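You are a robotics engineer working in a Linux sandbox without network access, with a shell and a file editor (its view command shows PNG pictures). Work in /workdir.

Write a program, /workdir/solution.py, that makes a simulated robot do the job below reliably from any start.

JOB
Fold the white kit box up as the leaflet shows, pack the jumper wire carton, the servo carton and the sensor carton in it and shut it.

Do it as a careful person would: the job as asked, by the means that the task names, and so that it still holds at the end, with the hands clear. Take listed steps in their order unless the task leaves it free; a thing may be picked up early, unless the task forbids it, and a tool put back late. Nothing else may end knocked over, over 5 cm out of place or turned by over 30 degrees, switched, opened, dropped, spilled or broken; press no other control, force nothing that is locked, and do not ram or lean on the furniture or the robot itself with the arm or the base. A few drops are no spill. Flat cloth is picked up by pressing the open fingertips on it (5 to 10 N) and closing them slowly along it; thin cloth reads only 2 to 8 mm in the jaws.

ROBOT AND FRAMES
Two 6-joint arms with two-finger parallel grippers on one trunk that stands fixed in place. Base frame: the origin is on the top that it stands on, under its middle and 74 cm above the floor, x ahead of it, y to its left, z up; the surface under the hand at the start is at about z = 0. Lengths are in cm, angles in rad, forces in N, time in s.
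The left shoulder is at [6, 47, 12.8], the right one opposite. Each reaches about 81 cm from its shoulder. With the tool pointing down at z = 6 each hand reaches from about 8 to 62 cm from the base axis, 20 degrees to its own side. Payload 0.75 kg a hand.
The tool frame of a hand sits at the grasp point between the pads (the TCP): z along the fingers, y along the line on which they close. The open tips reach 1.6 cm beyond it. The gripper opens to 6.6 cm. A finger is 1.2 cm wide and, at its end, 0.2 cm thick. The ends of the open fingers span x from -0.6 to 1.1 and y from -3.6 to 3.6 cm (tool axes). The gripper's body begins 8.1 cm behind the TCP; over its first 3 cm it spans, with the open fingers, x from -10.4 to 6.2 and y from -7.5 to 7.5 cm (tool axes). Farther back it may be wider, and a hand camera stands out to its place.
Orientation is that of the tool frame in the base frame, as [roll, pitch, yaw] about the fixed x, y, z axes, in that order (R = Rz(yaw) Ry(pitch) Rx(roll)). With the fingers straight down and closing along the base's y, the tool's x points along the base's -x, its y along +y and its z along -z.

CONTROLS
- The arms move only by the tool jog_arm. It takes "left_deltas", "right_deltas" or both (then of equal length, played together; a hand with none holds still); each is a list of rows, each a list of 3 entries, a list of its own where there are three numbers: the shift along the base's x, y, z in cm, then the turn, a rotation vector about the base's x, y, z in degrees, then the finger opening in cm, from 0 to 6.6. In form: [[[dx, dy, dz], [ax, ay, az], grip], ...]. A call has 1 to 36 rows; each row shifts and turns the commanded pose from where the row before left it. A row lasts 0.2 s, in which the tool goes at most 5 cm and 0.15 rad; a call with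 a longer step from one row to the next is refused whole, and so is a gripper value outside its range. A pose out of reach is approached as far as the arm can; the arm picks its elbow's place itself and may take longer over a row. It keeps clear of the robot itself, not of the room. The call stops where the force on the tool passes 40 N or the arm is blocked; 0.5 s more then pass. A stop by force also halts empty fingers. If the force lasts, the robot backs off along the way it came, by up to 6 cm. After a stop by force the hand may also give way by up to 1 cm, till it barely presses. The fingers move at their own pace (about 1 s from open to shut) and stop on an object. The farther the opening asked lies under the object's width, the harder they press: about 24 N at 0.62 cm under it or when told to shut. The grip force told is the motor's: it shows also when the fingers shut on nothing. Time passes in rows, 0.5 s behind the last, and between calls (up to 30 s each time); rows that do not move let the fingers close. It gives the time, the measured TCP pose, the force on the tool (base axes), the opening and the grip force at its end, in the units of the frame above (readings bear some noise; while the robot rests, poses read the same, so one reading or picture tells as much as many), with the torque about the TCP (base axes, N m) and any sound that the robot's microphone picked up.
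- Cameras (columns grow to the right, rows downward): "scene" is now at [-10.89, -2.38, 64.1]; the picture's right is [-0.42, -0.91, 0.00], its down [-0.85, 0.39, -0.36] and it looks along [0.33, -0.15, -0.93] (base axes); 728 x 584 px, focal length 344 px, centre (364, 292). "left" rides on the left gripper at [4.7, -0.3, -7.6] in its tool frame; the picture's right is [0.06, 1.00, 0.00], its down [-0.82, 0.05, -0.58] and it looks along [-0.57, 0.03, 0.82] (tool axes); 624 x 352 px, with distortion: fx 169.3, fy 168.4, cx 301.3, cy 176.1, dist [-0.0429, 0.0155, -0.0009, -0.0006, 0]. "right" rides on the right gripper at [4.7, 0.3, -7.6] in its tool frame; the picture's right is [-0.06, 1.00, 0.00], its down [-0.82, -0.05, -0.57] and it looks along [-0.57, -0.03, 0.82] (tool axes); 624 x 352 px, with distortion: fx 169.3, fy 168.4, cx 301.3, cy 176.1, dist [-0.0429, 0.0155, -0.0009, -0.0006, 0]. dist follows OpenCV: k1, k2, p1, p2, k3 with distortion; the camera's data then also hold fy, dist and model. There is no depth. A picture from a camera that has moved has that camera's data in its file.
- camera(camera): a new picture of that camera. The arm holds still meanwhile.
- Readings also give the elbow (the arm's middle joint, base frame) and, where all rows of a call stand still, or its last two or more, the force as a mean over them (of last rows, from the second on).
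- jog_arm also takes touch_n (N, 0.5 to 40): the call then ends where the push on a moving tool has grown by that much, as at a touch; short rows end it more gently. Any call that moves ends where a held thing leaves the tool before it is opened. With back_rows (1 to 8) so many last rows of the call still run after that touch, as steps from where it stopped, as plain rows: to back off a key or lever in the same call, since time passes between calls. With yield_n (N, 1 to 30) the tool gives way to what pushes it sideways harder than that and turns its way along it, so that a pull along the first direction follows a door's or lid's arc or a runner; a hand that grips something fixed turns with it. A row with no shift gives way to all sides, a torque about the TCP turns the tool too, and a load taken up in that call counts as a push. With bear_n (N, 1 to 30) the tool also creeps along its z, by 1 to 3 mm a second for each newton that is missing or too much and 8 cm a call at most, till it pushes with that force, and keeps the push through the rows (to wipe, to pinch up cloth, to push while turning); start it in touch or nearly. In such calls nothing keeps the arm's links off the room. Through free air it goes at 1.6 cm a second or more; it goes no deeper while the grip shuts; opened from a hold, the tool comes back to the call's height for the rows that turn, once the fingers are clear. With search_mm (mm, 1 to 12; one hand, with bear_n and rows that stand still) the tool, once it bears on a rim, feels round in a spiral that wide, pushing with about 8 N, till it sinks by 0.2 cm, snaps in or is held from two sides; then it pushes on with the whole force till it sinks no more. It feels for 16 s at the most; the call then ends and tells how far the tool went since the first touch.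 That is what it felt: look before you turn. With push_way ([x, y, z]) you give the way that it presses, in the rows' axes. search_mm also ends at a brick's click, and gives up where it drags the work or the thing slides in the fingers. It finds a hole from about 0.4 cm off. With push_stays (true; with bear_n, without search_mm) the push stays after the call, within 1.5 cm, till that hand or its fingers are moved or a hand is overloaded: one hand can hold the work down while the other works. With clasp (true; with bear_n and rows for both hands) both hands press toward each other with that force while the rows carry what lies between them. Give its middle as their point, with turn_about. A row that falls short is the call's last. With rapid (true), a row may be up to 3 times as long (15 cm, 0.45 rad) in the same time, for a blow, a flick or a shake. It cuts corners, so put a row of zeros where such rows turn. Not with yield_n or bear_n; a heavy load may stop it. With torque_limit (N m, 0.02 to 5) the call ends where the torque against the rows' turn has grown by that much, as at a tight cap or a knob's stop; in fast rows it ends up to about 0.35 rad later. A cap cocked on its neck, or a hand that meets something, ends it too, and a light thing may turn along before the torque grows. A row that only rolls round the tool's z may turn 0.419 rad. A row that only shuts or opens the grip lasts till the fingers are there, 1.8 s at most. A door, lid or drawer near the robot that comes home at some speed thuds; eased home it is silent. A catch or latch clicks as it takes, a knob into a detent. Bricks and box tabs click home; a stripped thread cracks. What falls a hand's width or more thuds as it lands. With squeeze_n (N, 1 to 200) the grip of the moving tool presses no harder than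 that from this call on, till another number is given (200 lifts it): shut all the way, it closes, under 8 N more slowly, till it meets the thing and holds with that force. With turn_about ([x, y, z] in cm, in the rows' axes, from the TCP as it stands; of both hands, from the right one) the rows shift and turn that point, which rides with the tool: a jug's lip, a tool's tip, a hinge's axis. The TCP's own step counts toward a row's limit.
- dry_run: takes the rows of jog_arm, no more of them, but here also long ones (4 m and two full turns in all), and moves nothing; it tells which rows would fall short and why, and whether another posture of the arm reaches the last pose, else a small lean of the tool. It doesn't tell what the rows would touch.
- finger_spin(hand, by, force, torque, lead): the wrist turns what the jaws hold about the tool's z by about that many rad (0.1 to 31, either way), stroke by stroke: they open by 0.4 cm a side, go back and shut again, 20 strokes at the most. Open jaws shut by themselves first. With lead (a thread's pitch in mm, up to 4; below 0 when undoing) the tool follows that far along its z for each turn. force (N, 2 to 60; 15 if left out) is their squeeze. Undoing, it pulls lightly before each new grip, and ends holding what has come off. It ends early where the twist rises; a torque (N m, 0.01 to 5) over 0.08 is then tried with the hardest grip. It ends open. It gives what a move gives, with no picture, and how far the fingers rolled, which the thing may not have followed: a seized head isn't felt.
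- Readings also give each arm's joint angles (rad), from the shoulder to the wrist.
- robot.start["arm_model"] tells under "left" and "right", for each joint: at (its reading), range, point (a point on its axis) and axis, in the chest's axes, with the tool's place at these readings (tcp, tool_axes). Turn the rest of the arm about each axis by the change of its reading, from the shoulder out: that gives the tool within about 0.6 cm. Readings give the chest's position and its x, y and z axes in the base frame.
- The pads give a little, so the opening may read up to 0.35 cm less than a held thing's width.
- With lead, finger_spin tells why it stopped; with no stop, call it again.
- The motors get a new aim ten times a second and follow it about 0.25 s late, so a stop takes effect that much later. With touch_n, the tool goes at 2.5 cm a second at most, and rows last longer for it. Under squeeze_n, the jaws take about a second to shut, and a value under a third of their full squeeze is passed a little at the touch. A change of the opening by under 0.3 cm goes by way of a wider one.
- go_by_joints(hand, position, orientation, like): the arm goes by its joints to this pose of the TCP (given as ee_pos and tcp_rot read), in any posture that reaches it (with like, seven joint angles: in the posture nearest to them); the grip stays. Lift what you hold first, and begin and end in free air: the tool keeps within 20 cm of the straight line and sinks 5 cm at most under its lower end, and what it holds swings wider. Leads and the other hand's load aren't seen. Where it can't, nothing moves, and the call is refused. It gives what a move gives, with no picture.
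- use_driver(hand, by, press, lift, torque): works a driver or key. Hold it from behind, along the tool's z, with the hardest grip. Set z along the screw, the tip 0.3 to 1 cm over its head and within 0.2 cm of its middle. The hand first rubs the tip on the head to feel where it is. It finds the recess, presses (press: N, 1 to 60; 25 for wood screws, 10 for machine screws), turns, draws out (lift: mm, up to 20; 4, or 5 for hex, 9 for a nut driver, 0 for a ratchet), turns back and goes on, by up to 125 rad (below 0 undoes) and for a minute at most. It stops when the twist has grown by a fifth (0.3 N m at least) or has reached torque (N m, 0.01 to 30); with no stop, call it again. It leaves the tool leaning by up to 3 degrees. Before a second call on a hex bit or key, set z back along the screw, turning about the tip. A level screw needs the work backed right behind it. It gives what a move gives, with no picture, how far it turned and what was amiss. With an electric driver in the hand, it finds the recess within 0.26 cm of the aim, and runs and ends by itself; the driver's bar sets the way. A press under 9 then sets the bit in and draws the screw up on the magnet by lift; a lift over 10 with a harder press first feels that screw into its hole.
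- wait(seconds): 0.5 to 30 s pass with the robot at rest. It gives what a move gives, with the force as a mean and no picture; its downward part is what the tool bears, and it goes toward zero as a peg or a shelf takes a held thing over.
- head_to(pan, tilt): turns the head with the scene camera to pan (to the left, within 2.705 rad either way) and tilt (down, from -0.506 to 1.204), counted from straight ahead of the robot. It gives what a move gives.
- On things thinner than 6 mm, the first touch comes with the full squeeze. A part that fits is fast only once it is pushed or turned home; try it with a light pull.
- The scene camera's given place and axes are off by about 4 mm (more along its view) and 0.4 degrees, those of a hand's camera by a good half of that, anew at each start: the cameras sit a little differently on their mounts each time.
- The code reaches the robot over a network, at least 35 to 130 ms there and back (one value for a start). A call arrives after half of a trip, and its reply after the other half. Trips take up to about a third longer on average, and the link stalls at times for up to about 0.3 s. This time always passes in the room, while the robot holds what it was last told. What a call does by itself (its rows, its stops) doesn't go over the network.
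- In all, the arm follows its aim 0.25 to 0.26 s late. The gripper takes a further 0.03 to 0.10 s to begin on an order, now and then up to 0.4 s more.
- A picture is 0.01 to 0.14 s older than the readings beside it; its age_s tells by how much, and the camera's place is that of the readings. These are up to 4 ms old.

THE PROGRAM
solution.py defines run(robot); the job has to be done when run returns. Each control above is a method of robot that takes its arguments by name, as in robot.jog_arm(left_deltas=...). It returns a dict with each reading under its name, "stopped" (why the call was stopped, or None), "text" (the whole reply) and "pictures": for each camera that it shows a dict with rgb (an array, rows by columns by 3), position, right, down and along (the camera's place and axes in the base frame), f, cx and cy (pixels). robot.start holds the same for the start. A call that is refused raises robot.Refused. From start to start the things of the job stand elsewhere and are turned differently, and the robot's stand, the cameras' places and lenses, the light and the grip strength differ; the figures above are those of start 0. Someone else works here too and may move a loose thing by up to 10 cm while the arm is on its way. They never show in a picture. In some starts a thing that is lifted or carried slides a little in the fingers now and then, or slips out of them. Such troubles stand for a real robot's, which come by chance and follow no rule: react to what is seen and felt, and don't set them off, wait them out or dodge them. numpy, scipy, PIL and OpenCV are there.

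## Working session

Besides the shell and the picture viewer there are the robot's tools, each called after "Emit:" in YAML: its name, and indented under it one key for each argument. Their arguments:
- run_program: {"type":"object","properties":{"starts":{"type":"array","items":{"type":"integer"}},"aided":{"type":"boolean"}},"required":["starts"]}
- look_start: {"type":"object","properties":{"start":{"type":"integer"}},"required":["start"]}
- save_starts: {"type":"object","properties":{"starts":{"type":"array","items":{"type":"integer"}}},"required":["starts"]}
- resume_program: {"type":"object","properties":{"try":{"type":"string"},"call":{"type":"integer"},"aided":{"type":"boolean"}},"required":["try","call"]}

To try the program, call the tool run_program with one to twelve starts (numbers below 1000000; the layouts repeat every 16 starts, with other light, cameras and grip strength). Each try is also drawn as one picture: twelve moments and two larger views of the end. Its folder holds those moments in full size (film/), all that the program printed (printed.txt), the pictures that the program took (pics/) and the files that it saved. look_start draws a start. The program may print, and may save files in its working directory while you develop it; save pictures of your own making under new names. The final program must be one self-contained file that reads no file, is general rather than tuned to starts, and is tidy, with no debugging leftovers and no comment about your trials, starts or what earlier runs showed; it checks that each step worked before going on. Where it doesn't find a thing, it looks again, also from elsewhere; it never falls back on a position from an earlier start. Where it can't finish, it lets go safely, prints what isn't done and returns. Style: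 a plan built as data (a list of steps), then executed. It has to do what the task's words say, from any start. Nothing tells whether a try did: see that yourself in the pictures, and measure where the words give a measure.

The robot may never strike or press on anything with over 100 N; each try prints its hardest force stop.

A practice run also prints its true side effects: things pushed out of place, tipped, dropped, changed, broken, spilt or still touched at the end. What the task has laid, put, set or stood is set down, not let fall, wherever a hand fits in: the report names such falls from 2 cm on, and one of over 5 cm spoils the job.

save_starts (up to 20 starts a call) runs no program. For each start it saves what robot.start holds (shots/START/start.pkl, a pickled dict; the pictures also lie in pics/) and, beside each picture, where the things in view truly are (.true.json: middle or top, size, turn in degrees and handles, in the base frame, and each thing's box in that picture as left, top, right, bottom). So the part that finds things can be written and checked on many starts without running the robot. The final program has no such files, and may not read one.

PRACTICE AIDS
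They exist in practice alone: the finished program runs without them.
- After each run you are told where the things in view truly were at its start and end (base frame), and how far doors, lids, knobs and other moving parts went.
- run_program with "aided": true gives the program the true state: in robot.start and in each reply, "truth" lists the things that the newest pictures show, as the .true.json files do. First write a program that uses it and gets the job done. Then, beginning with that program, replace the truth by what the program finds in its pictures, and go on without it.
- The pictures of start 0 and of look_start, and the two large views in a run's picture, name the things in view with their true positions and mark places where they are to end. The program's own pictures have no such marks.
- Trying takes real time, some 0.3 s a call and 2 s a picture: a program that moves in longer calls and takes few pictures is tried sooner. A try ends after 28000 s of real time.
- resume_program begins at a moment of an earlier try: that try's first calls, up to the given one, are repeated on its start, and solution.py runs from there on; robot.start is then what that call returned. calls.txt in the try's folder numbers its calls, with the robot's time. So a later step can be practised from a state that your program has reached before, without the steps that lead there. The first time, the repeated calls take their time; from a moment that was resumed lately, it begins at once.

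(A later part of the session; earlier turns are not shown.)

Emit:
run_program:
  starts: [80,82,83,84,86,88,89,90,93,95,105,111]
  aided: true

```text
start 80: the program ran to its end; ended at 1278 s after 497 calls; force stops 3, the hardest at 53 N; side effects: none; picture: runs/078_start80/film.png
truly, at the start (base frame, cm): white kit box middle [19.4, 6.6, 0.2], turned 23.0 degrees; jumper wire carton middle [11.9, -18.2, 0.9], turned -110.0 degrees; white kit box inside top [19.3, 6.7, 0.3], turned 23.0 degrees; servo carton middle [0.5, -18.0, 1.0], turned -83.0 degrees; sensor carton middle [7.7, -30.9, 1.0], turned -67.0 degrees; white kit box right front ear middle [34.6, 0.9, 0.2], turned to -0.0 degrees (shut 90.0, open 0.0); white kit box front wall middle [23.9, -3.7, 0.2], turned to -0.0 degrees (shut 90.0, open 0.0); white kit box wall top middle [25.0, -6.4, 0.2], turned to -0.0 degrees (shut 90.0, open 0.0); white kit box inner wall middle [26.1, -9.0, 0.2], turned to -0.0 degrees (shut 90.0, open 0.0); white kit box right side middle [30.1, 11.3, 0.2], turned to 0.0 degrees (shut 90.0, open 0.0); label printer power button middle [48.1, -40.2, 8.3], slid to -0.0 (shut 0.0, open 0.2); white kit box left front ear middle [13.1, -8.4, 0.2], turned to -0.0 degrees (shut 90.0, open 0.0); white kit box left side middle [8.6, 1.9, 0.2], turned to 0.0 degrees (shut 90.0, open 0.0); white kit box right back ear middle [25.6, 21.5, 0.2], turned to 0.0 degrees (shut 90.0, open 0.0); white kit box back wall middle [14.9, 16.9, 0.2], turned to -0.0 degrees (shut 90.0, open 0.0); box leaflet middle [44.9, 23.8, 13.3], turned -84.0 degrees
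truly, at the end (base frame, cm): white kit box inside top [21.6, -8.6, 0.3], turned -4.0 degrees; label printer power button middle [48.1, -40.2, 8.3], slid to -0.0 (shut 0.0, open 0.2); white kit box wall top middle [21.0, -17.1, 5.2], turned to 94.2 degrees (shut 90.0, open 0.0); box leaflet middle [44.9, 23.8, 13.3], turned -84.0 degrees; white kit box front wall middle [21.0, -17.4, 2.7], turned to 89.5 degrees (shut 90.0, open 0.0); white kit box inner wall middle [21.0, -16.7, 2.7], turned to 85.0 degrees (shut 90.0, open 0.0); white kit box lid flap middle [21.0, -16.2, 2.6], turned to 85.4 degrees (shut 90.0, open 0.0); label printer middle [56.9, -37.0, 6.5], turned -92.0 degrees; white kit box lid middle [21.7, -8.0, 5.0], turned to 94.3 degrees (shut 90.0, open 0.0); white kit box right side middle [30.7, -9.4, 2.7], turned to 90.2 degrees (shut 90.0, open 0.0); white kit box right lid wing middle [30.0, -8.9, 3.0], turned to 100.3 degrees (shut 90.0, open 0.0); white kit box left side middle [12.5, -8.0, 2.7], turned to 90.1 degrees (shut 90.0, open 0.0); white kit box left lid wing middle [13.3, -7.6, 3.0], turned to 100.0 degrees (shut 90.0, open 0.0)
truly, parts that move: white kit box right front ear turns from 90 (shut) to 0 (open) degrees: -0 at the start, -75.8 to 150.7 on the way, 89.6 at the end; white kit box front wall turns from 90 (shut) to 0 (open) degrees: -0 at the start, -0.1 to 90.5 on the way, 89.5 at the end; white kit box wall top turns from 90 (shut) to 0 (open) degrees: -0 at the start, -0 to 97.4 on the way, 94.2 at the end; white kit box inner wall turns from 90 (shut) to 0 (open) degrees: -0 at the start, -1.2 to 111.1 on the way, 85 at the end; white kit box right side turns from 90 (shut) to 0 (open) degrees: 0 at the start, 0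 to 160 on the way, 90.2 at the end; label printer power button slides from 0 (shut) to 2 (open) mm: -0 at the start, -0 to -0 on the way, -0 at the end; white kit box left front ear turns from 90 (shut) to 0 (open) degrees: -0 at the start, -75.2 to 150.3 on the way, 89.6 at the end; white kit box left side turns from 90 (shut) to 0 (open) degrees: 0 at the start, 0 to 159.8 on the way, 90.1 at the end

start 82: the program ran to its end; ended at 1162 s after 462 calls; force stops 0; side effects: none; picture: runs/078_start82/film.png
truly, at the start (base frame, cm): white kit box middle [16.5, 3.7, 0.2], turned 4.0 degrees; jumper wire carton middle [16.5, -28.4, 0.9], turned -87.0 degrees; white kit box inside top [16.5, 3.9, 0.3], turned 4.0 degrees; servo carton middle [24.2, -41.4, 1.0], turned 143.0 degrees; sensor carton middle [4.3, -17.5, 1.0], turned -93.0 degrees; label printer power button middle [48.1, -50.2, 8.3], slid to -0.0 (shut 0.0, open 0.2); tape dispenser middle [62.5, 50.0, 3.6], turned -87.0 degrees; white kit box right lid wing middle [25.7, 26.6, 0.2], turned to 0.0 degrees (shut 90.0, open 0.0); box leaflet middle [42.5, 15.5, 13.3], turned -95.0 degrees; white kit box lid flap middle [14.4, 35.8, 0.2], turned to 0.0 degrees (shut 90.0, open 0.0); label printer middle [56.9, -47.0, 6.5], turned -92.0 degrees; white kit box lid middle [15.1, 25.6, 0.2], turned to 0.0 degrees (shut 90.0, open 0.0); white kit box right back ear middle [27.4, 15.6, 0.2], turned to 0.0 degrees (shut 90.0, open 0.0); white kit box inner wall middle [17.6, -13.2, 0.2], turned to -0.0 degrees (shut 90.0, open 0.0); white kit box back wall middle [15.8, 14.9, 0.2], turned to -0.0 degrees (shut 90.0, open 0.0); white kit box wall top middle [17.4, -10.4, 0.2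], turned to -0.0 degrees (shut 90.0, open 0.0)
truly, at the end (base frame, cm): white kit box middle [18.5, -5.7, 0.2], turned -8.0 degrees; white kit box inside top [18.5, -5.5, 0.3], turned -8.0 degrees; label printer power button middle [48.1, -50.2, 8.3], slid to -0.0 (shut 0.0, open 0.2); white kit box wall top middle [17.4, -14.0, 5.2], turned to 94.7 degrees (shut 90.0, open 0.0); white kit box front wall middle [17.4, -14.3, 2.7], turned to 89.5 degrees (shut 90.0, open 0.0); box leaflet middle [42.5, 15.5, 13.3], turned -95.0 degrees; white kit box inner wall middle [17.5, -13.6, 2.7], turned to 84.5 degrees (shut 90.0, open 0.0); white kit box lid flap middle [17.5, -13.2, 2.5], turned to 85.2 degrees (shut 90.0, open 0.0); label printer middle [56.9, -47.0, 6.5], turned -92.0 degrees; white kit box right side middle [27.6, -6.9, 2.7], turned to 90.1 degrees (shut 90.0, open 0.0)
truly, parts that move: label printer power button slides from 0 (shut) to 2 (open) mm: -0 at the start, -0 to -0 on the way, -0 at the end; white kit box right lid wing turns from 90 (shut) to 0 (open) degrees: 0 at the start, 0 to 172 on the way, 103 at the end; white kit box lid flap turns from 90 (shut) to 0 (open) degrees: 0 at the start, 0 to 122 on the way, 85.2 at the end; white kit box lid turns from 90 (shut) to 0 (open) degrees: 0 at the start, -0.6 to 94.6 on the way, 94.5 at the end; white kit box right back ear turns from 90 (shut) to 0 (open) degrees: 0 at the start, -76 to 151 on the way, 89.5 at the end; white kit box inner wall turns from 90 (shut) to 0 (open) degrees: -0 at the start, -0 to 110.9 on the way, 84.5 at the end; white kit box back wall turns from 90 (shut) to 0 (open) degrees: -0 at the start, -3.5 to 90.5 on the way, 87.7 at the end; white kit box wall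 top turns from 90 (shut) to 0 (open) degrees: -0 at the start, -0 to 97.1 on the way, 94.7 at the end

start 83: the program ran to its end; ended at 1202 s after 456 calls; force stops 0; side effects: none; picture: runs/078_start83/film.png
truly, at the start (base frame, cm): white kit box middle [2.7, 16.0, 0.2], turned -1.0 degrees; jumper wire carton middle [12.3, -14.5, 0.9], turned 128.0 degrees; white kit box inside top [2.8, 16.1, 0.3], turned -1.0 degrees; servo carton middle [1.5, -11.5, 1.0], turned 18.0 degrees; sensor carton middle [26.1, 2.4, 1.0], turned -97.0 degrees; label printer power button middle [43.1, -35.2, 8.3], slid to -0.0 (shut 0.0, open 0.2); label printer middle [51.9, -32.0, 6.5], turned -92.0 degrees; eighth socket switch middle [63.6, 48.5, 33.7], turned to 7.0 degrees (shut -7.0, open 7.0); seventh socket switch middle [63.6, 51.5, 33.7], turned to -7.0 degrees (shut -7.0, open 7.0); white kit box right lid wing middle [13.6, 38.1, 0.2], turned to 0.0 degrees (shut 90.0, open 0.0); white kit box right back ear middle [14.6, 27.0, 0.2], turned to 0.0 degrees (shut 90.0, open 0.0); white kit box lid middle [3.0, 37.9, 0.2], turned to 0.0 degrees (shut 90.0, open 0.0); white kit box back wall middle [2.9, 27.2, 0.2], turned to -0.0 degrees (shut 90.0, open 0.0); white kit box right side middle [14.5, 15.9, 0.2], turned to 0.0 degrees (shut 90.0, open 0.0)
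truly, at the end (base frame, cm): white kit box middle [20.4, -8.3, 0.2], turned -2.0 degrees; white kit box inside top [20.4, -8.1, 0.3], turned -2.0 degrees; label printer power button middle [43.1, -35.2, 8.3], slid to -0.0 (shut 0.0, open 0.2); white kit box wall top middle [20.1, -16.6, 5.2], turned to 94.9 degrees (shut 90.0, open 0.0); white kit box front wall middle [20.1, -17.0, 2.7], turned to 89.5 degrees (shut 90.0, open 0.0); white kit box inner wall middle [20.1, -16.3, 2.7], turned to 84.3 degrees (shut 90.0, open 0.0); white kit box lid flap middle [20.1, -15.8, 2.5], turned to 85.1 degrees (shut 90.0, open 0.0); label printer middle [51.9, -32.0, 6.5], turned -92.0 degrees; white kit box lid middle [20.4, -7.6, 4.9], turned to 94.6 degrees (shut 90.0, open 0.0); eighth socket switch middle [63.6, 48.5, 33.7], turned to 7.0 degrees (shut -7.0, open 7.0); seventh socket switch middle [63.6, 51.5, 33.7], turned to -7.0 degrees (shut -7.0, open 7.0); white kit box right side middle [29.6, -8.6, 2.7], turned to 89.9 degrees (shut 90.0, open 0.0); white kit box right lid wing middle [28.8, -8.2, 3.0], turned to 99.9 degrees (shut 90.0, open 0.0); white kit box left side middle [11.3, -8.0, 2.7], turned to 90.1 degrees (shut 90.0, open 0.0); white kit box left lid wing middle [12.0, -7.5, 2.9], turned to 98.5 degrees (shut 90.0, open 0.0)
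truly, parts that move: label printer power button slides from 0 (shut) to 2 (open) mm: -0 at the start, -0 to -0 on the way, -0 at the end; eighth socket switch turns from -7 (shut) to 7 (open) degrees: 7 at the start, 7 to 7 on the way, 7 at the end; seventh socket switch turns from -7 (shut) to 7 (open) degrees: -7 at the start, -7 to -7 on the way, -7 at the end; white kit box right lid wing turns from 90 (shut) to 0 (open) degrees: 0 at the start, 0 to 167.3 on the way, 99.9 at the end; white kit box right back ear turns from 90 (shut) to 0 (open) degrees: 0 at the start, -53.8 to 150.9 on the way, 89.5 at the end; white kit box lid turns from 90 (shut) to 0 (open) degrees: 0 at the start, -0.6 to 94.6 on the way, 94.6 at the end; white kit box back wall turns from 90 (shut) to 0 (open) degrees: -0 at the start, -1.2 to 90.5 on the way, 87.7 at the end; white kit box right side turns from 90 (shut) to 0 (open) degrees: 0 at the start, 0 to 153.2 on the way, 89.9 at the end

start 84: the program ran to its end; ended at 1187 s after 464 calls; force stops 0; side effects: none; picture: runs/078_start84/film.png
truly, at the start (base frame, cm): white kit box middle [11.0, -17.4, 0.2], turned 172.0 degrees; jumper wire carton middle [14.4, 15.8, 0.9], turned -82.0 degrees; white kit box inside top [11.0, -17.6, 0.3], turned 172.0 degrees; servo carton middle [23.2, 10.0, 1.0], turned -98.0 degrees; sensor carton middle [0.9, 11.0, 1.0], turned 93.0 degrees; white kit box left front ear middle [24.2, -7.9, 0.2], turned to -0.0 degrees (shut 90.0, open 0.0); white kit box left side middle [22.6, -19.1, 0.2], turned to 0.0 degrees (shut 90.0, open 0.0); white kit box inner wall middle [13.4, -0.6, 0.2], turned to -0.0 degrees (shut 90.0, open 0.0); white kit box wall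 top middle [13.0, -3.4, 0.2], turned to -0.0 degrees (shut 90.0, open 0.0); white kit box left back ear middle [21.0, -30.1, 0.2], turned to 0.0 degrees (shut 90.0, open 0.0); white kit box front wall middle [12.6, -6.3, 0.2], turned to -0.0 degrees (shut 90.0, open 0.0); white kit box back wall middle [9.4, -28.5, 0.2], turned to -0.0 degrees (shut 90.0, open 0.0); white kit box left lid wing middle [18.4, -40.9, 0.2], turned to 0.0 degrees (shut 90.0, open 0.0); white kit box right front ear middle [1.0, -4.6, 0.2], turned to -0.0 degrees (shut 90.0, open 0.0); white kit box lid middle [7.9, -39.1, 0.2], turned to 0.0 degrees (shut 90.0, open 0.0); white kit box right side middle [-0.6, -15.7, 0.2], turned to 0.0 degrees (shut 90.0, open 0.0)
truly, at the end (base frame, cm): white kit box middle [19.7, 7.4, 0.2], turned -177.0 degrees; white kit box inside top [19.7, 7.2, 0.3], turned -177.0 degrees; white kit box wall top middle [19.4, 15.7, 5.2], turned to 94.8 degrees (shut 90.0, open 0.0); white kit box front wall middle [19.3, 16.1, 2.7], turned to 89.5 degrees (shut 90.0, open 0.0); white kit box inner wall middle [19.4, 15.4, 2.7], turned to 84.3 degrees (shut 90.0, open 0.0); white kit box lid flap middle [19.4, 14.9, 2.7], turned to 86.0 degrees (shut 90.0, open 0.0); white kit box lid middle [19.8, 6.7, 5.0], turned to 93.8 degrees (shut 90.0, open 0.0); white kit box left side middle [28.9, 7.8, 2.7], turned to 90.1 degrees (shut 90.0, open 0.0)
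truly, parts that move: white kit box left front ear turns from 90 (shut) to 0 (open) degrees: -0 at the start, -75.1 to 149 on the way, 89.6 at the end; white kit box left side turns from 90 (shut) to 0 (open) degrees: 0 at the start, 0 to 159.8 on the way, 90.1 at the end; white kit box inner wall turns from 90 (shut) to 0 (open) degrees: -0 at the start, -0 to 110.1 on the way, 84.3 at the end; white kit box wall top turns from 90 (shut) to 0 (open) degrees: -0 at the start, -0.2 to 97.1 on the way, 94.8 at the end; white kit box left back ear turns from 90 (shut) to 0 (open) degrees: 0 at the start, -75 to 151.5 on the way, 89.5 at the end; white kit box front wall turns from 90 (shut) to 0 (open) degrees: -0 at the start, -1.4 to 90.5 on the way, 89.5 at the end; white kit box back wall turns from 90 (shut) to 0 (open) degrees: -0 at the start, -1.6 to 90.5 on the way, 87.7 at the end; white kit box left lid wing turns from 90 (shut) to 0 (open) degrees: 0 at the start, 0 to 169.4 on the way, 101.5 at the end

start 86: the program ran to its end; ended at 1150 s after 459 calls; force stops 1, the hardest at 50 N; side effects: none; picture: runs/078_start86/film.png
truly, at the start (base frame, cm): white kit box middle [25.4, 4.9, 0.2], turned -19.0 degrees; jumper wire carton middle [-0.2, -17.0, 0.9], turned -109.0 degrees; white kit box inside top [25.5, 5.1, 0.3], turned -19.0 degrees; servo carton middle [24.9, -26.6, 1.0], turned 128.0 degrees; sensor carton middle [34.3, -16.8, 1.0], turned 23.0 degrees; label printer power button middle [48.1, -40.2, 8.3], slid to -0.0 (shut 0.0, open 0.2); white kit box right side middle [36.4, 1.0, 0.2], turned to -0.0 degrees (shut 90.0, open 0.0); white kit box front wall middle [21.7, -5.7, 0.2], turned to 0.0 degrees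 (shut 90.0, open 0.0); white kit box right front ear middle [32.7, -9.6, 0.2], turned to -0.0 degrees (shut 90.0, open 0.0); white kit box wall top middle [20.7, -8.4, 0.2], turned to 0.0 degrees (shut 90.0, open 0.0); white kit box back wall middle [29.1, 15.5, 0.2], turned to -0.0 degrees (shut 90.0, open 0.0); white kit box inner wall middle [19.8, -11.1, 0.2], turned to 0.0 degrees (shut 90.0, open 0.0); white kit box right back ear middle [40.1, 11.6, 0.2], turned to 0.0 degrees (shut 90.0, open 0.0); white kit box left side middle [14.3, 8.8, 0.2], turned to 0.0 degrees (shut 90.0, open 0.0); white kit box left front ear middle [10.6, -1.8, 0.2], turned to 0.0 degrees (shut 90.0, open 0.0); label printer middle [56.9, -37.0, 6.5], turned -92.0 degrees
truly, at the end (base frame, cm): white kit box inside top [23.1, -9.4, 0.3], turned -3.0 degrees; label printer power button middle [48.1, -40.2, 8.3], slid to -0.0 (shut 0.0, open 0.2); white kit box wall top middle [22.6, -17.9, 5.2], turned to 94.1 degrees (shut 90.0, open 0.0); white kit box front wall middle [22.6, -18.2, 2.7], turned to 89.5 degrees (shut 90.0, open 0.0); white kit box inner wall middle [22.7, -17.5, 2.7], turned to 85.1 degrees (shut 90.0, open 0.0); white kit box lid flap middle [22.7, -17.0, 2.7], turned to 85.7 degrees (shut 90.0, open 0.0); label printer middle [56.9, -37.0, 6.5], turned -92.0 degrees; white kit box lid middle [23.1, -8.8, 5.0], turned to 94.0 degrees (shut 90.0, open 0.0); white kit box right side middle [32.2, -10.0, 2.7], turned to 90.0 degrees (shut 90.0, open 0.0); white kit box right lid wing middle [31.4, -9.5, 3.1], turned to 101.2 degrees (shut 90.0, open 0.0); white kit box left side middle [13.9, -9.0, 2.7], turned to 90.0 degrees (shut 90.0, open 0.0); white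 kit box left lid wing middle [14.8, -8.7, 3.0], turned to 100.1 degrees (shut 90.0, open 0.0)
truly, parts that move: label printer power button slides from 0 (shut) to 2 (open) mm: -0 at the start, -0 to -0 on the way, -0 at the end; white kit box right side turns from 90 (shut) to 0 (open) degrees: -0 at the start, -0 to 160.6 on the way, 90 at the end; white kit box front wall turns from 90 (shut) to 0 (open) degrees: 0 at the start, -0.1 to 90.5 on the way, 89.5 at the end; white kit box right front ear turns from 90 (shut) to 0 (open) degrees: -0 at the start, -77.5 to 149.9 on the way, 89.6 at the end; white kit box wall top turns from 90 (shut) to 0 (open) degrees: 0 at the start, 0 to 96.9 on the way, 94.1 at the end; white kit box back wall turns from 90 (shut) to 0 (open) degrees: -0 at the start, -1.5 to 90.5 on the way, 87.7 at the end; white kit box inner wall turns from 90 (shut) to 0 (open) degrees: 0 at the start, 0 to 110.3 on the way, 85.1 at the end; white kit box right back ear turns from 90 (shut) to 0 (open) degrees: 0 at the start, -77.4 to 151.3 on the way, 89.5 at the end

start 88: the program ran to its end; ended at 1560 s after 622 calls; force stops 1, the hardest at 46 N; side effects: none; picture: runs/078_start88/film.png
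truly, at the start (base frame, cm): white kit box middle [16.2, 4.1, 0.2], turned 2.0 degrees; jumper wire carton middle [15.5, -23.6, 0.9], turned 105.0 degrees; white kit box inside top [16.2, 4.2, 0.3], turned 2.0 degrees; servo carton middle [3.6, -19.5, 1.0], turned -101.0 degrees; sensor carton middle [27.7, -23.2, 1.0], turned 96.0 degrees; box leaflet middle [44.0, 20.5, 13.3], turned -102.0 degrees; white kit box right lid wing middle [25.9, 26.8, 0.2], turned to 0.0 degrees (shut 90.0, open 0.0); seventh socket switch middle [68.6, 46.5, 33.7], turned to -7.0 degrees (shut -7.0, open 7.0); eighth socket switch middle [68.6, 43.5, 33.7], turned to 7.0 degrees (shut -7.0, open 7.0); tape dispenser middle [62.5, 60.0, 3.6], turned -87.0 degrees; label printer power button middle [48.1, -40.2, 8.3], slid to -0.0 (shut 0.0, open 0.2); white kit box lid flap middle [14.8, 36.2, 0.2], turned to 0.0 degrees (shut 90.0, open 0.0); white kit box lid middle [15.2, 26.0, 0.2], turned to -0.0 degrees (shut 90.0, open 0.0); white kit box right back ear middle [27.4, 15.7, 0.2], turned to 0.0 degrees (shut 90.0, open 0.0); label printer middle [56.9, -37.0, 6.5], turned -92.0 degrees; white kit box inner wall middle [16.9, -12.9, 0.2], turned to 0.0 degrees (shut 90.0, open 0.0)
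truly, at the end (base frame, cm): white kit box inside top [25.3, -18.6, 0.3], turned 23.0 degrees; white kit box wall top middle [28.6, -26.5, 5.2], turned to 94.6 degrees (shut 90.0, open 0.0); white kit box front wall middle [28.7, -26.8, 2.7], turned to 89.5 degrees (shut 90.0, open 0.0); white kit box inner wall middle [28.4, -26.1, 2.7], turned to 84.6 degrees (shut 90.0, open 0.0); white kit box lid flap middle [28.2, -25.7, 2.8], turned to 86.1 degrees (shut 90.0, open 0.0); label printer power button middle [48.1, -40.2, 8.3], slid to -0.0 (shut 0.0, open 0.2); white kit box left side middle [16.9, -22.3, 2.7], turned to 89.9 degrees (shut 90.0, open 0.0); white kit box left lid wing middle [17.5, -21.6, 3.1], turned to 100.0 degrees (shut 90.0, open 0.0); white kit box lid middle [25.1, -18.1, 5.1], turned to 93.6 degrees (shut 90.0, open 0.0); box leaflet middle [44.0, 20.5, 13.3], turned -102.0 degrees; white kit box right lid wing middle [32.9, -15.2, 3.1], turned to 101.2 degrees (shut 90.0, open 0.0); white kit box right side middle [33.8, -15.3, 2.7], turned to 90.0 degrees (shut 90.0, open 0.0); label printer middle [56.9, -37.0, 6.5], turned -92.0 degrees; white kit box back wall middle [22.0, -10.7, 2.7], turned to 87.7 degrees (shut 90.0, open 0.0)
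truly, parts that move: white kit box right lid wing turns from 90 (shut) to 0 (open) degrees: 0 at the start, 0 to 169.1 on the way, 101.2 at the end; seventh socket switch turns from -7 (shut) to 7 (open) degrees: -7 at the start, -7 to -7 on the way, -7 at the end; eighth socket switch turns from -7 (shut) to 7 (open) degrees: 7 at the start, 7 to 7 on the way, 7 at the end; label printer power button slides from 0 (shut) to 2 (open) mm: -0 at the start, -0 to -0 on the way, -0 at the end; white kit box lid flap turns from 90 (shut) to 0 (open) degrees: 0 at the start, 0 to 122.9 on the way, 86.1 at the end; white kit box lid turns from 90 (shut) to 0 (open) degrees: -0 at the start, -3.9 to 93.6 on the way, 93.6 at the end; white kit box right back ear turns from 90 (shut) to 0 (open) degrees: 0 at the start, -71.6 to 151.1 on the way, 89.5 at the end; white kit box inner wall turns from 90 (shut) to 0 (open) degrees: 0 at the start, -1.2 to 110.2 on the way, 84.6 at the end

start 89: the program ran to its end; ended at 1328 s after 491 calls; force stops 0; side effects: none; picture: runs/078_start89/film.png
truly, at the start (base frame, cm): white kit box middle [5.8, 18.9, 0.2], turned 21.0 degrees; jumper wire carton middle [5.4, -13.5, 0.9], turned -39.0 degrees; white kit box inside top [5.8, 19.0, 0.3], turned 21.0 degrees; servo carton middle [9.8, -23.6, 1.0], turned 174.0 degrees; sensor carton middle [31.8, -8.1, 1.0], turned -96.0 degrees; box leaflet middle [36.7, 23.8, 13.3], turned -94.0 degrees; white kit box right front ear middle [20.8, 12.5, 0.2], turned to -0.0 degrees (shut 90.0, open 0.0); white kit box inner wall middle [11.9, 3.0, 0.2], turned to -0.0 degrees (shut 90.0, open 0.0); white kit box wall top middle [10.9, 5.7, 0.2], turned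 to -0.0 degrees (shut 90.0, open 0.0); white kit box right side middle [16.8, 23.0, 0.2], turned to 0.0 degrees (shut 90.0, open 0.0); white kit box front wall middle [9.8, 8.4, 0.2], turned to -0.0 degrees (shut 90.0, open 0.0); label printer middle [51.9, -32.0, 6.5], turned -92.0 degrees; white kit box right back ear middle [12.8, 33.5, 0.2], turned to 0.0 degrees (shut 90.0, open 0.0); white kit box left front ear middle [-1.1, 4.2, 0.2], turned to -0.0 degrees (shut 90.0, open 0.0); white kit box back wall middle [1.8, 29.4, 0.2], turned to -0.0 degrees (shut 90.0, open 0.0); white kit box left side middle [-5.1, 14.7, 0.2], turned to 0.0 degrees (shut 90.0, open 0.0)
truly, at the end (base frame, cm): white kit box middle [21.5, -17.0, 0.2], turned 19.0 degrees; white kit box inside top [21.5, -16.8, 0.3], turned 19.0 degrees; white kit box wall top middle [24.2, -24.9, 5.2], turned to 94.8 degrees (shut 90.0, open 0.0); white kit box front wall middle [24.3, -25.2, 2.7], turned to 89.5 degrees (shut 90.0, open 0.0); box leaflet middle [36.7, 23.8, 13.3], turned -94.0 degrees; white kit box inner wall middle [24.1, -24.5, 2.7], turned to 84.4 degrees (shut 90.0, open 0.0); white kit box lid flap middle [24.0, -24.1, 3.0], turned to 86.9 degrees (shut 90.0, open 0.0); white kit box left lid wing middle [13.5, -19.3, 3.2], turned to 101.1 degrees (shut 90.0, open 0.0); white kit box left side middle [12.9, -19.9, 2.7], turned to 90.2 degrees (shut 90.0, open 0.0); white kit box lid middle [21.3, -16.3, 5.2], turned to 92.8 degrees (shut 90.0, open 0.0); label printer middle [51.9, -32.0, 6.5], turned -92.0 degrees; white kit box right lid wing middle [29.3, -13.9, 3.2], turned to 101.1 degrees (shut 90.0, open 0.0); white kit box right side middle [30.2, -14.0, 2.7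], turned to 90.1 degrees (shut 90.0, open 0.0); white kit box back wall middle [18.7, -8.7, 2.7], turned to 87.6 degrees (shut 90.0, open 0.0)
truly, parts that move: white kit box right front ear turns from 90 (shut) to 0 (open) degrees: -0 at the start, -49 to 150.8 on the way, 89.6 at the end; white kit box inner wall turns from 90 (shut) to 0 (open) degrees: -0 at the start, -0 to 110.2 on the way, 84.4 at the end; white kit box wall top turns from 90 (shut) to 0 (open) degrees: -0 at the start, -0 to 97.4 on the way, 94.8 at the end; white kit box right side turns from 90 (shut) to 0 (open) degrees: 0 at the start, 0 to 151.9 on the way, 90.1 at the end; white kit box front wall turns from 90 (shut) to 0 (open) degrees: -0 at the start, -0.2 to 90.5 on the way, 89.5 at the end; white kit box right back ear turns from 90 (shut) to 0 (open) degrees: 0 at the start, -49 to 150.5 on the way, 89.5 at the end; white kit box left front ear turns from 90 (shut) to 0 (open) degrees: -0 at the start, -70.8 to 150.1 on the way, 89.6 at the end; white kit box back wall turns from 90 (shut) to 0 (open) degrees: -0 at the start, -2.3 to 90.5 on the way, 87.6 at the end

start 90: the program ran to its end; ended at 1192 s after 467 calls; force stops 1, the hardest at 40 N; side effects: none; picture: runs/078_start90/film.png
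truly, at the start (base frame, cm): white kit box middle [14.5, -20.1, 0.2], turned -155.0 degrees; jumper wire carton middle [1.6, 15.2, 0.9], turned -109.0 degrees; white kit box inside top [14.6, -20.2, 0.3], turned -155.0 degrees; servo carton middle [17.4, 7.2, 1.0], turned 154.0 degrees; sensor carton middle [30.9, 11.1, 1.0], turned 46.0 degrees; white kit box left front ear middle [20.3, -4.9, 0.2], turned to -0.0 degrees (shut 90.0, open 0.0); white kit box left back ear middle [29.8, -25.2, 0.2], turned to 0.0 degrees (shut 90.0, open 0.0); white kit box left lid wing middle [33.6, -35.7, 0.2], turned to 0.0 degrees (shut 90.0, open 0.0); white kit box left side middle [25.1, -15.1, 0.2], turned to 0.0 degrees (shut 90.0, open 0.0); white kit box back wall middle [19.3, -30.2, 0.2], turned to -0.0 degrees (shut 90.0, open 0.0); white kit box lid middle [23.8, -39.9, 0.2], turned to 0.0 degrees (shut 90.0, open 0.0); white kit box lid flap middle [28.2, -49.2, 0.2], turned to 0.0 degrees (shut 90.0, open 0.0); white kit box wall top middle [8.5, -7.3, 0.2], turned to -0.0 degrees (shut 90.0, open 0.0); white kit box inner wall middle [7.3, -4.7, 0.2], turned to -0.0 degrees (shut 90.0, open 0.0); white kit box front wall middle [9.7, -9.9, 0.2], turned to -0.0 degrees (shut 90.0, open 0.0); white kit box right lid wing middle [14.3, -44.8, 0.2], turned to 0.0 degrees (shut 90.0, open 0.0)
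truly, at the end (base frame, cm): white kit box middle [19.0, 5.7, 0.2], turned -175.0 degrees; white kit box inside top [19.0, 5.5, 0.3], turned -175.0 degrees; white kit box wall top middle [18.3, 14.0, 5.2], turned to 94.9 degrees (shut 90.0, open 0.0); white kit box front wall middle [18.3, 14.3, 2.7], turned to 89.5 degrees (shut 90.0, open 0.0); white kit box inner wall middle [18.3, 13.6, 2.7], turned to 84.3 degrees (shut 90.0, open 0.0); white kit box lid flap middle [18.4, 13.2, 2.5], turned to 85.4 degrees (shut 90.0, open 0.0); label printer power button middle [-18.0, 35.2, 8.3], slid to -0.0 (shut 0.0, open 0.2); white kit box lid middle [19.0, 5.0, 5.0], turned to 94.4 degrees (shut 90.0, open 0.0)
truly, parts that move: white kit box left front ear turns from 90 (shut) to 0 (open) degrees: -0 at the start, -78.1 to 150.6 on the way, 89.6 at the end; white kit box left back ear turns from 90 (shut) to 0 (open) degrees: 0 at the start, -78 to 151.7 on the way, 89.5 at the end; white kit box left lid wing turns from 90 (shut) to 0 (open) degrees: 0 at the start, 0 to 169.2 on the way, 101.3 at the end; white kit box left side turns from 90 (shut) to 0 (open) degrees: 0 at the start, 0 to 160.7 on the way, 90.2 at the end; white kit box back wall turns from 90 (shut) to 0 (open) degrees: -0 at the start, -0.6 to 90.5 on the way, 87.7 at the end; white kit box lid turns from 90 (shut) to 0 (open) degrees: 0 at the start, -0.6 to 94.6 on the way, 94.4 at the end; white kit box lid flap turns from 90 (shut) to 0 (open) degrees: 0 at the start, 0 to 122.9 on the way, 85.4 at the end; white kit box wall top turns from 90 (shut) to 0 (open) degrees: -0 at the start, -0.2 to 97.9 on the way, 94.9 at the end

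start 93: the program ran to its end; ended at 1190 s after 476 calls; force stops 0; side effects: none; picture: runs/078_start93/film.png
truly, at the start (base frame, cm): white kit box middle [18.2, 14.5, 0.2], turned -1.0 degrees; jumper wire carton middle [11.3, -16.4, 0.9], turned -61.0 degrees; white kit box inside top [18.2, 14.6, 0.3], turned -1.0 degrees; servo carton middle [1.3, -18.0, 1.0], turned -139.0 degrees; sensor carton middle [31.7, -15.8, 1.0], turned 161.0 degrees; box leaflet middle [48.7, 17.9, 13.3], turned -70.0 degrees; white kit box right side middle [29.9, 14.3, 0.2], turned to 0.0 degrees (shut 90.0, open 0.0); white kit box right back ear middle [30.1, 25.5, 0.2], turned to 0.0 degrees (shut 90.0, open 0.0); white kit box right front ear middle [29.8, 3.1, 0.2], turned to -0.0 degrees (shut 90.0, open 0.0); white kit box inner wall middle [18.0, -2.5, 0.2], turned to -0.0 degrees (shut 90.0, open 0.0); white kit box wall top middle [18.0, 0.3, 0.2], turned to -0.0 degrees (shut 90.0, open 0.0); white kit box back wall middle [18.4, 25.7, 0.2], turned to -0.0 degrees (shut 90.0, open 0.0); white kit box right lid wing middle [29.2, 36.6, 0.2], turned to 0.0 degrees (shut 90.0, open 0.0); white kit box front wall middle [18.1, 3.2, 0.2], turned to -0.0 degrees (shut 90.0, open 0.0); label printer power button middle [48.1, -40.2, 8.3], slid to -0.0 (shut 0.0, open 0.2); white kit box lid middle [18.5, 36.4, 0.2], turned to 0.0 degrees (shut 90.0, open 0.0)
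truly, at the end (base frame, cm): white kit box middle [21.6, -8.1, 0.2], turned -3.0 degrees; white kit box inside top [21.6, -7.9, 0.3], turned -3.0 degrees; label printer power button middle [48.1, -40.2, 8.3], slid to -0.0 (shut 0.0, open 0.2); white kit box wall top middle [21.2, -16.5, 5.2], turned to 94.7 degrees (shut 90.0, open 0.0); white kit box front wall middle [21.2, -16.8, 2.7], turned to 89.5 degrees (shut 90.0, open 0.0); white kit box inner wall middle [21.2, -16.1, 2.7], turned to 84.4 degrees (shut 90.0, open 0.0); white kit box lid flap middle [21.3, -15.6, 2.7], turned to 85.8 degrees (shut 90.0, open 0.0); label printer middle [56.9, -37.0, 6.5], turned -92.0 degrees; box leaflet middle [48.7, 17.9, 13.3], turned -70.0 degrees; white kit box lid middle [21.7, -7.4, 5.0], turned to 93.9 degrees (shut 90.0, open 0.0); white kit box right side middle [30.8, -8.6, 2.7], turned to 90.1 degrees (shut 90.0, open 0.0); white kit box right lid wing middle [30.0, -8.1, 3.1], turned to 100.2 degrees (shut 90.0, open 0.0); white kit box left side middle [12.5, -7.6, 2.7], turned to 90.1 degrees (shut 90.0, open 0.0); white kit box left lid wing middle [13.3, -7.3, 3.1], turned to 98.9 degrees (shut 90.0, open 0.0)
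truly, parts that move: white kit box right side turns from 90 (shut) to 0 (open) degrees: 0 at the start, 0 to 160 on the way, 90.1 at the end; white kit box right back ear turns from 90 (shut) to 0 (open) degrees: 0 at the start, -75.8 to 151.3 on the way, 89.5 at the end; white kit box right front ear turns from 90 (shut) to 0 (open) degrees: -0 at the start, -75.8 to 149.9 on the way, 89.6 at the end; white kit box inner wall turns from 90 (shut) to 0 (open) degrees: -0 at the start, -1.3 to 111 on the way, 84.4 at the end; white kit box wall top turns from 90 (shut) to 0 (open) degrees: -0 at the start, -0 to 97.5 on the way, 94.7 at the end; white kit box back wall turns from 90 (shut) to 0 (open) degrees: -0 at the start, -0.4 to 90.5 on the way, 87.7 at the end; white kit box right lid wing turns from 90 (shut) to 0 (open) degrees: 0 at the start, 0 to 167.4 on the way, 100.2 at the end; white kit box front wall turns from 90 (shut) to 0 (open) degrees: -0 at the start, -0.1 to 90.5 on the way, 89.5 at the end

start 95: the program ran to its end; ended at 1477 s after 575 calls; force stops 0; side effects: none; picture: runs/078_start95/film.png
truly, at the start (base frame, cm): white kit box middle [1.4, 18.8, 0.2], turned -9.0 degrees; jumper wire carton middle [16.9, -19.2, 0.9], turned 63.0 degrees; white kit box inside top [1.5, 18.9, 0.3], turned -9.0 degrees; servo carton middle [3.8, -12.8, 1.0], turned -64.0 degrees; sensor carton middle [18.1, -0.1, 1.0], turned -112.0 degrees; box leaflet middle [39.2, 32.3, 13.3], turned -104.0 degrees; label printer power button middle [43.1, -35.2, 8.3], slid to -0.0 (shut 0.0, open 0.2); white kit box right side middle [13.0, 16.9, 0.2], turned to 0.0 degrees (shut 90.0, open 0.0); label printer middle [51.9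, -32.0, 6.5], turned -92.0 degrees; white kit box right back ear middle [14.7, 28.0, 0.2], turned to 0.0 degrees (shut 90.0, open 0.0); white kit box right front ear middle [11.2, 5.8, 0.2], turned to -0.0 degrees (shut 90.0, open 0.0); white kit box right lid wing middle [15.4, 39.1, 0.2], turned to 0.0 degrees (shut 90.0, open 0.0); white kit box back wall middle [3.2, 29.9, 0.2], turned to -0.0 degrees (shut 90.0, open 0.0); white kit box front wall middle [-0.3, 7.7, 0.2], turned to -0.0 degrees (shut 90.0, open 0.0); white kit box inner wall middle [-1.2, 2.0, 0.2], turned to -0.0 degrees (shut 90.0, open 0.0); white kit box wall top middle [-0.8, 4.8, 0.2], turned to -0.0 degrees (shut 90.0, open 0.0)
truly, at the end (base frame, cm): white kit box middle [23.1, -18.4, 0.2], turned 20.0 degrees; white kit box inside top [23.1, -18.3, 0.3], turned 20.0 degrees; box leaflet middle [39.2, 32.3, 13.3], turned -104.0 degrees; white kit box wall top middle [26.0, -26.3, 5.2], turned to 93.4 degrees (shut 90.0, open 0.0); white kit box front wall middle [26.1, -26.6, 2.7], turned to 89.5 degrees (shut 90.0, open 0.0); white kit box lid flap middle [25.7, -25.5, 3.1], turned to 87.0 degrees (shut 90.0, open 0.0); white kit box inner wall middle [25.9, -25.9, 2.7], turned to 85.8 degrees (shut 90.0, open 0.0); white kit box left lid wing middle [15.2, -20.9, 3.3], turned to 102.8 degrees (shut 90.0, open 0.0); white kit box left side middle [14.5, -21.6, 2.7], turned to 90.0 degrees (shut 90.0, open 0.0); white kit box lid middle [22.9, -17.8, 5.2], turned to 92.6 degrees (shut 90.0, open 0.0); label printer middle [51.9, -32.0, 6.5], turned -92.0 degrees; white kit box right lid wing middle [30.7, -15.2, 3.3], turned to 103.2 degrees (shut 90.0, open 0.0); white kit box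 right side middle [31.7, -15.3, 2.7], turned to 90.1 degrees (shut 90.0, open 0.0); white kit box left back ear middle [14.3, -12.8, 2.7], turned to 89.5 degrees (shut 90.0, open 0.0); white kit box back wall middle [20.1, -10.2, 2.7], turned to 87.6 degrees (shut 90.0, open 0.0); eighth socket switch middle [63.5, 48.5, 33.7], turned to 7.0 degrees (shut -7.0, open 7.0)
truly, parts that move: label printer power button slides from 0 (shut) to 2 (open) mm: -0 at the start, -0 to -0 on the way, -0 at the end; white kit box right side turns from 90 (shut) to 0 (open) degrees: 0 at the start, 0 to 160.3 on the way, 90.1 at the end; white kit box right back ear turns from 90 (shut) to 0 (open) degrees: 0 at the start, -76.7 to 150.5 on the way, 89.5 at the end; white kit box right front ear turns from 90 (shut) to 0 (open) degrees: -0 at the start, -76.8 to 150.3 on the way, 89.6 at the end; white kit box right lid wing turns from 90 (shut) to 0 (open) degrees: 0 at the start, 0 to 172 on the way, 103.2 at the end; white kit box back wall turns from 90 (shut) to 0 (open) degrees: -0 at the start, -3.9 to 90.5 on the way, 87.6 at the end; white kit box front wall turns from 90 (shut) to 0 (open) degrees: -0 at the start, -0 to 90.5 on the way, 89.5 at the end; white kit box inner wall turns from 90 (shut) to 0 (open) degrees: -0 at the start, -1.2 to 110.3 on the way, 85.8 at the end

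start 105: the program ran to its end; ended at 1284 s after 478 calls; force stops 0; side effects: none; picture: runs/078_start105/film.png
truly, at the start (base frame, cm): white kit box middle [5.8, 18.9, 0.2], turned 21.0 degrees; jumper wire carton middle [5.4, -13.5, 0.9], turned -39.0 degrees; white kit box inside top [5.8, 19.0, 0.3], turned 21.0 degrees; servo carton middle [9.8, -23.6, 1.0], turned 174.0 degrees; sensor carton middle [31.8, -8.1, 1.0], turned -96.0 degrees; box leaflet middle [36.7, 23.8, 13.3], turned -94.0 degrees; white kit box right front ear middle [20.8, 12.5, 0.2], turned to -0.0 degrees (shut 90.0, open 0.0); label printer power button middle [43.1, -35.2, 8.3], slid to -0.0 (shut 0.0, open 0.2); white kit box right side middle [16.8, 23.0, 0.2], turned to 0.0 degrees (shut 90.0, open 0.0); label printer middle [51.9, -32.0, 6.5], turned -92.0 degrees; white kit box inner wall middle [11.9, 3.0, 0.2], turned to -0.0 degrees (shut 90.0, open 0.0); white kit box wall top middle [10.9, 5.7, 0.2], turned to -0.0 degrees (shut 90.0, open 0.0); white kit box front wall middle [9.8, 8.4, 0.2], turned to -0.0 degrees (shut 90.0, open 0.0); white kit box right back ear middle [12.8, 33.5, 0.2], turned to 0.0 degrees (shut 90.0, open 0.0); white kit box left front ear middle [-1.1, 4.2, 0.2], turned to -0.0 degrees (shut 90.0, open 0.0); white kit box back wall middle [1.8, 29.4, 0.2], turned to -0.0 degrees (shut 90.0, open 0.0)
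truly, at the end (base frame, cm): white kit box inside top [23.1, -19.6, 0.3], turned 20.0 degrees; white kit box wall top middle [26.0, -27.6, 5.2], turned to 94.3 degrees (shut 90.0, open 0.0); white kit box front wall middle [26.1, -27.9, 2.7], turned to 89.5 degrees (shut 90.0, open 0.0); white kit box inner wall middle [25.9, -27.2, 2.7], turned to 84.9 degrees (shut 90.0, open 0.0); white kit box lid flap middle [25.7, -26.8, 2.5], turned to 85.1 degrees (shut 90.0, open 0.0); box leaflet middle [36.7, 23.8, 13.3], turned -94.0 degrees; white kit box left side middle [14.5, -22.9, 2.7], turned to 90.1 degrees (shut 90.0, open 0.0); white kit box left lid wing middle [15.1, -22.3, 2.9], turned to 98.5 degrees (shut 90.0, open 0.0); white kit box lid middle [22.9, -19.1, 4.9], turned to 94.6 degrees (shut 90.0, open 0.0); white kit box right lid wing middle [30.8, -16.4, 3.0], turned to 99.7 degrees (shut 90.0, open 0.0); white kit box right side middle [31.7, -16.5, 2.7], turned to 90.0 degrees (shut 90.0, open 0.0); label printer middle [51.9, -32.0, 6.5], turned -92.0 degrees; white kit box left back ear middle [14.3, -14.1, 2.7], turned to 89.5 degrees (shut 90.0, open 0.0); white kit box back wall middle [20.1, -11.5, 2.7], turned to 87.7 degrees (shut 90.0, open 0.0)
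truly, parts that move: white kit box right front ear turns from 90 (shut) to 0 (open) degrees: -0 at the start, -59.7 to 150.3 on the way, 89.6 at the end; label printer power button slides from 0 (shut) to 2 (open) mm: -0 at the start, -0 to -0 on the way, -0 at the end; white kit box right side turns from 90 (shut) to 0 (open) degrees: 0 at the start, 0 to 155 on the way, 90 at the end; white kit box inner wall turns from 90 (shut) to 0 (open) degrees: -0 at the start, -1.2 to 110.4 on the way, 84.9 at the end; white kit box wall top turns from 90 (shut) to 0 (open) degrees: -0 at the start, -0 to 97.4 on the way, 94.3 at the end; white kit box front wall turns from 90 (shut) to 0 (open) degrees: -0 at the start, -0.1 to 90.5 on the way, 89.5 at the end; white kit box right back ear turns from 90 (shut) to 0 (open) degrees: 0 at the start, -59.6 to 150.5 on the way, 89.5 at the end; white kit box left front ear turns from 90 (shut) to 0 (open) degrees: -0 at the start, -73.6 to 150.5 on the way, 90 at the end

start 111: the program ran to its end; ended at 1432 s after 560 calls; force stops 1, the hardest at 40 N; side effects: none; picture: runs/078_start111/film.png
truly, at the start (base frame, cm): white kit box middle [1.4, 18.8, 0.2], turned -9.0 degrees; jumper wire carton middle [16.9, -19.2, 0.9], turned 63.0 degrees; white kit box inside top [1.5, 18.9, 0.3], turned -9.0 degrees; servo carton middle [3.8, -12.8, 1.0], turned -64.0 degrees; sensor carton middle [18.1, -0.1, 1.0], turned -112.0 degrees; box leaflet middle [39.2, 32.3, 13.3], turned -104.0 degrees; white kit box right side middle [13.0, 16.9, 0.2], turned to 0.0 degrees (shut 90.0, open 0.0); label printer power button middle [43.1, -35.2, 8.3], slid to -0.0 (shut 0.0, open 0.2); white kit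 box right back ear middle [14.7, 28.0, 0.2], turned to 0.0 degrees (shut 90.0, open 0.0); white kit box right front ear middle [11.2, 5.8, 0.2], turned to -0.0 degrees (shut 90.0, open 0.0); label printer middle [51.9, -32.0, 6.5], turned -92.0 degrees; white kit box right lid wing middle [15.4, 39.1, 0.2], turned to 0.0 degrees (shut 90.0, open 0.0); white kit box back wall middle [3.2, 29.9, 0.2], turned to -0.0 degrees (shut 90.0, open 0.0); white kit box front wall middle [-0.3, 7.7, 0.2], turned to -0.0 degrees (shut 90.0, open 0.0); white kit box wall top middle [-0.8, 4.8, 0.2], turned to -0.0 degrees (shut 90.0, open 0.0); white kit box inner wall middle [-1.2, 2.0, 0.2], turned to -0.0 degrees (shut 90.0, open 0.0)
truly, at the end (base frame, cm): white kit box middle [22.0, -15.4, 0.2], turned 21.0 degrees; white kit box inside top [21.9, -15.3, 0.3], turned 21.0 degrees; box leaflet middle [39.2, 32.3, 13.3], turned -104.0 degrees; white kit box wall top middle [25.0, -23.2, 5.2], turned to 94.8 degrees (shut 90.0, open 0.0); white kit box front wall middle [25.2, -23.5, 2.7], turned to 89.5 degrees (shut 90.0, open 0.0); white kit box inner wall middle [24.9, -22.8, 2.7], turned to 84.4 degrees (shut 90.0, open 0.0); white kit box lid flap middle [24.7, -22.4, 2.5], turned to 85.2 degrees (shut 90.0, open 0.0); white kit box left side middle [13.5, -18.7, 2.7], turned to 90.0 degrees (shut 90.0, open 0.0); white kit box left lid wing middle [14.1, -18.0, 3.0], turned to 102.5 degrees (shut 90.0, open 0.0); white kit box lid middle [21.7, -14.8, 4.9], turned to 94.5 degrees (shut 90.0, open 0.0); label printer middle [51.9, -32.0, 6.5], turned -92.0 degrees; white kit box right lid wing middle [29.5, -12.0, 3.0], turned to 103.1 degrees (shut 90.0, open 0.0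); white kit box right side middle [30.5, -12.1, 2.7], turned to 90.1 degrees (shut 90.0, open 0.0); white kit box back wall middle [18.8, -7.3, 2.7], turned to 87.7 degrees (shut 90.0, open 0.0)
truly, parts that move: white kit box right side turns from 90 (shut) to 0 (open) degrees: 0 at the start, 0 to 158.7 on the way, 90.1 at the end; label printer power button slides from 0 (shut) to 2 (open) mm: -0 at the start, -0 to -0 on the way, -0 at the end; white kit box right back ear turns from 90 (shut) to 0 (open) degrees: 0 at the start, -71.6 to 149.8 on the way, 89.5 at the end; white kit box right front ear turns from 90 (shut) to 0 (open) degrees: -0 at the start, -71.7 to 150.6 on the way, 89.6 at the end; white kit box right lid wing turns from 90 (shut) to 0 (open) degrees: 0 at the start, 0 to 172 on the way, 103.1 at the end; white kit box back wall turns from 90 (shut) to 0 (open) degrees: -0 at the start, -4.3 to 90.5 on the way, 87.7 at the end; white kit box front wall turns from 90 (shut) to 0 (open) degrees: -0 at the start, -0 to 90.6 on the way, 89.5 at the end; white kit box wall top turns from 90 (shut) to 0 (open) degrees: -0 at the start, -0 to 97.4 on the way, 94.8 at the end
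```

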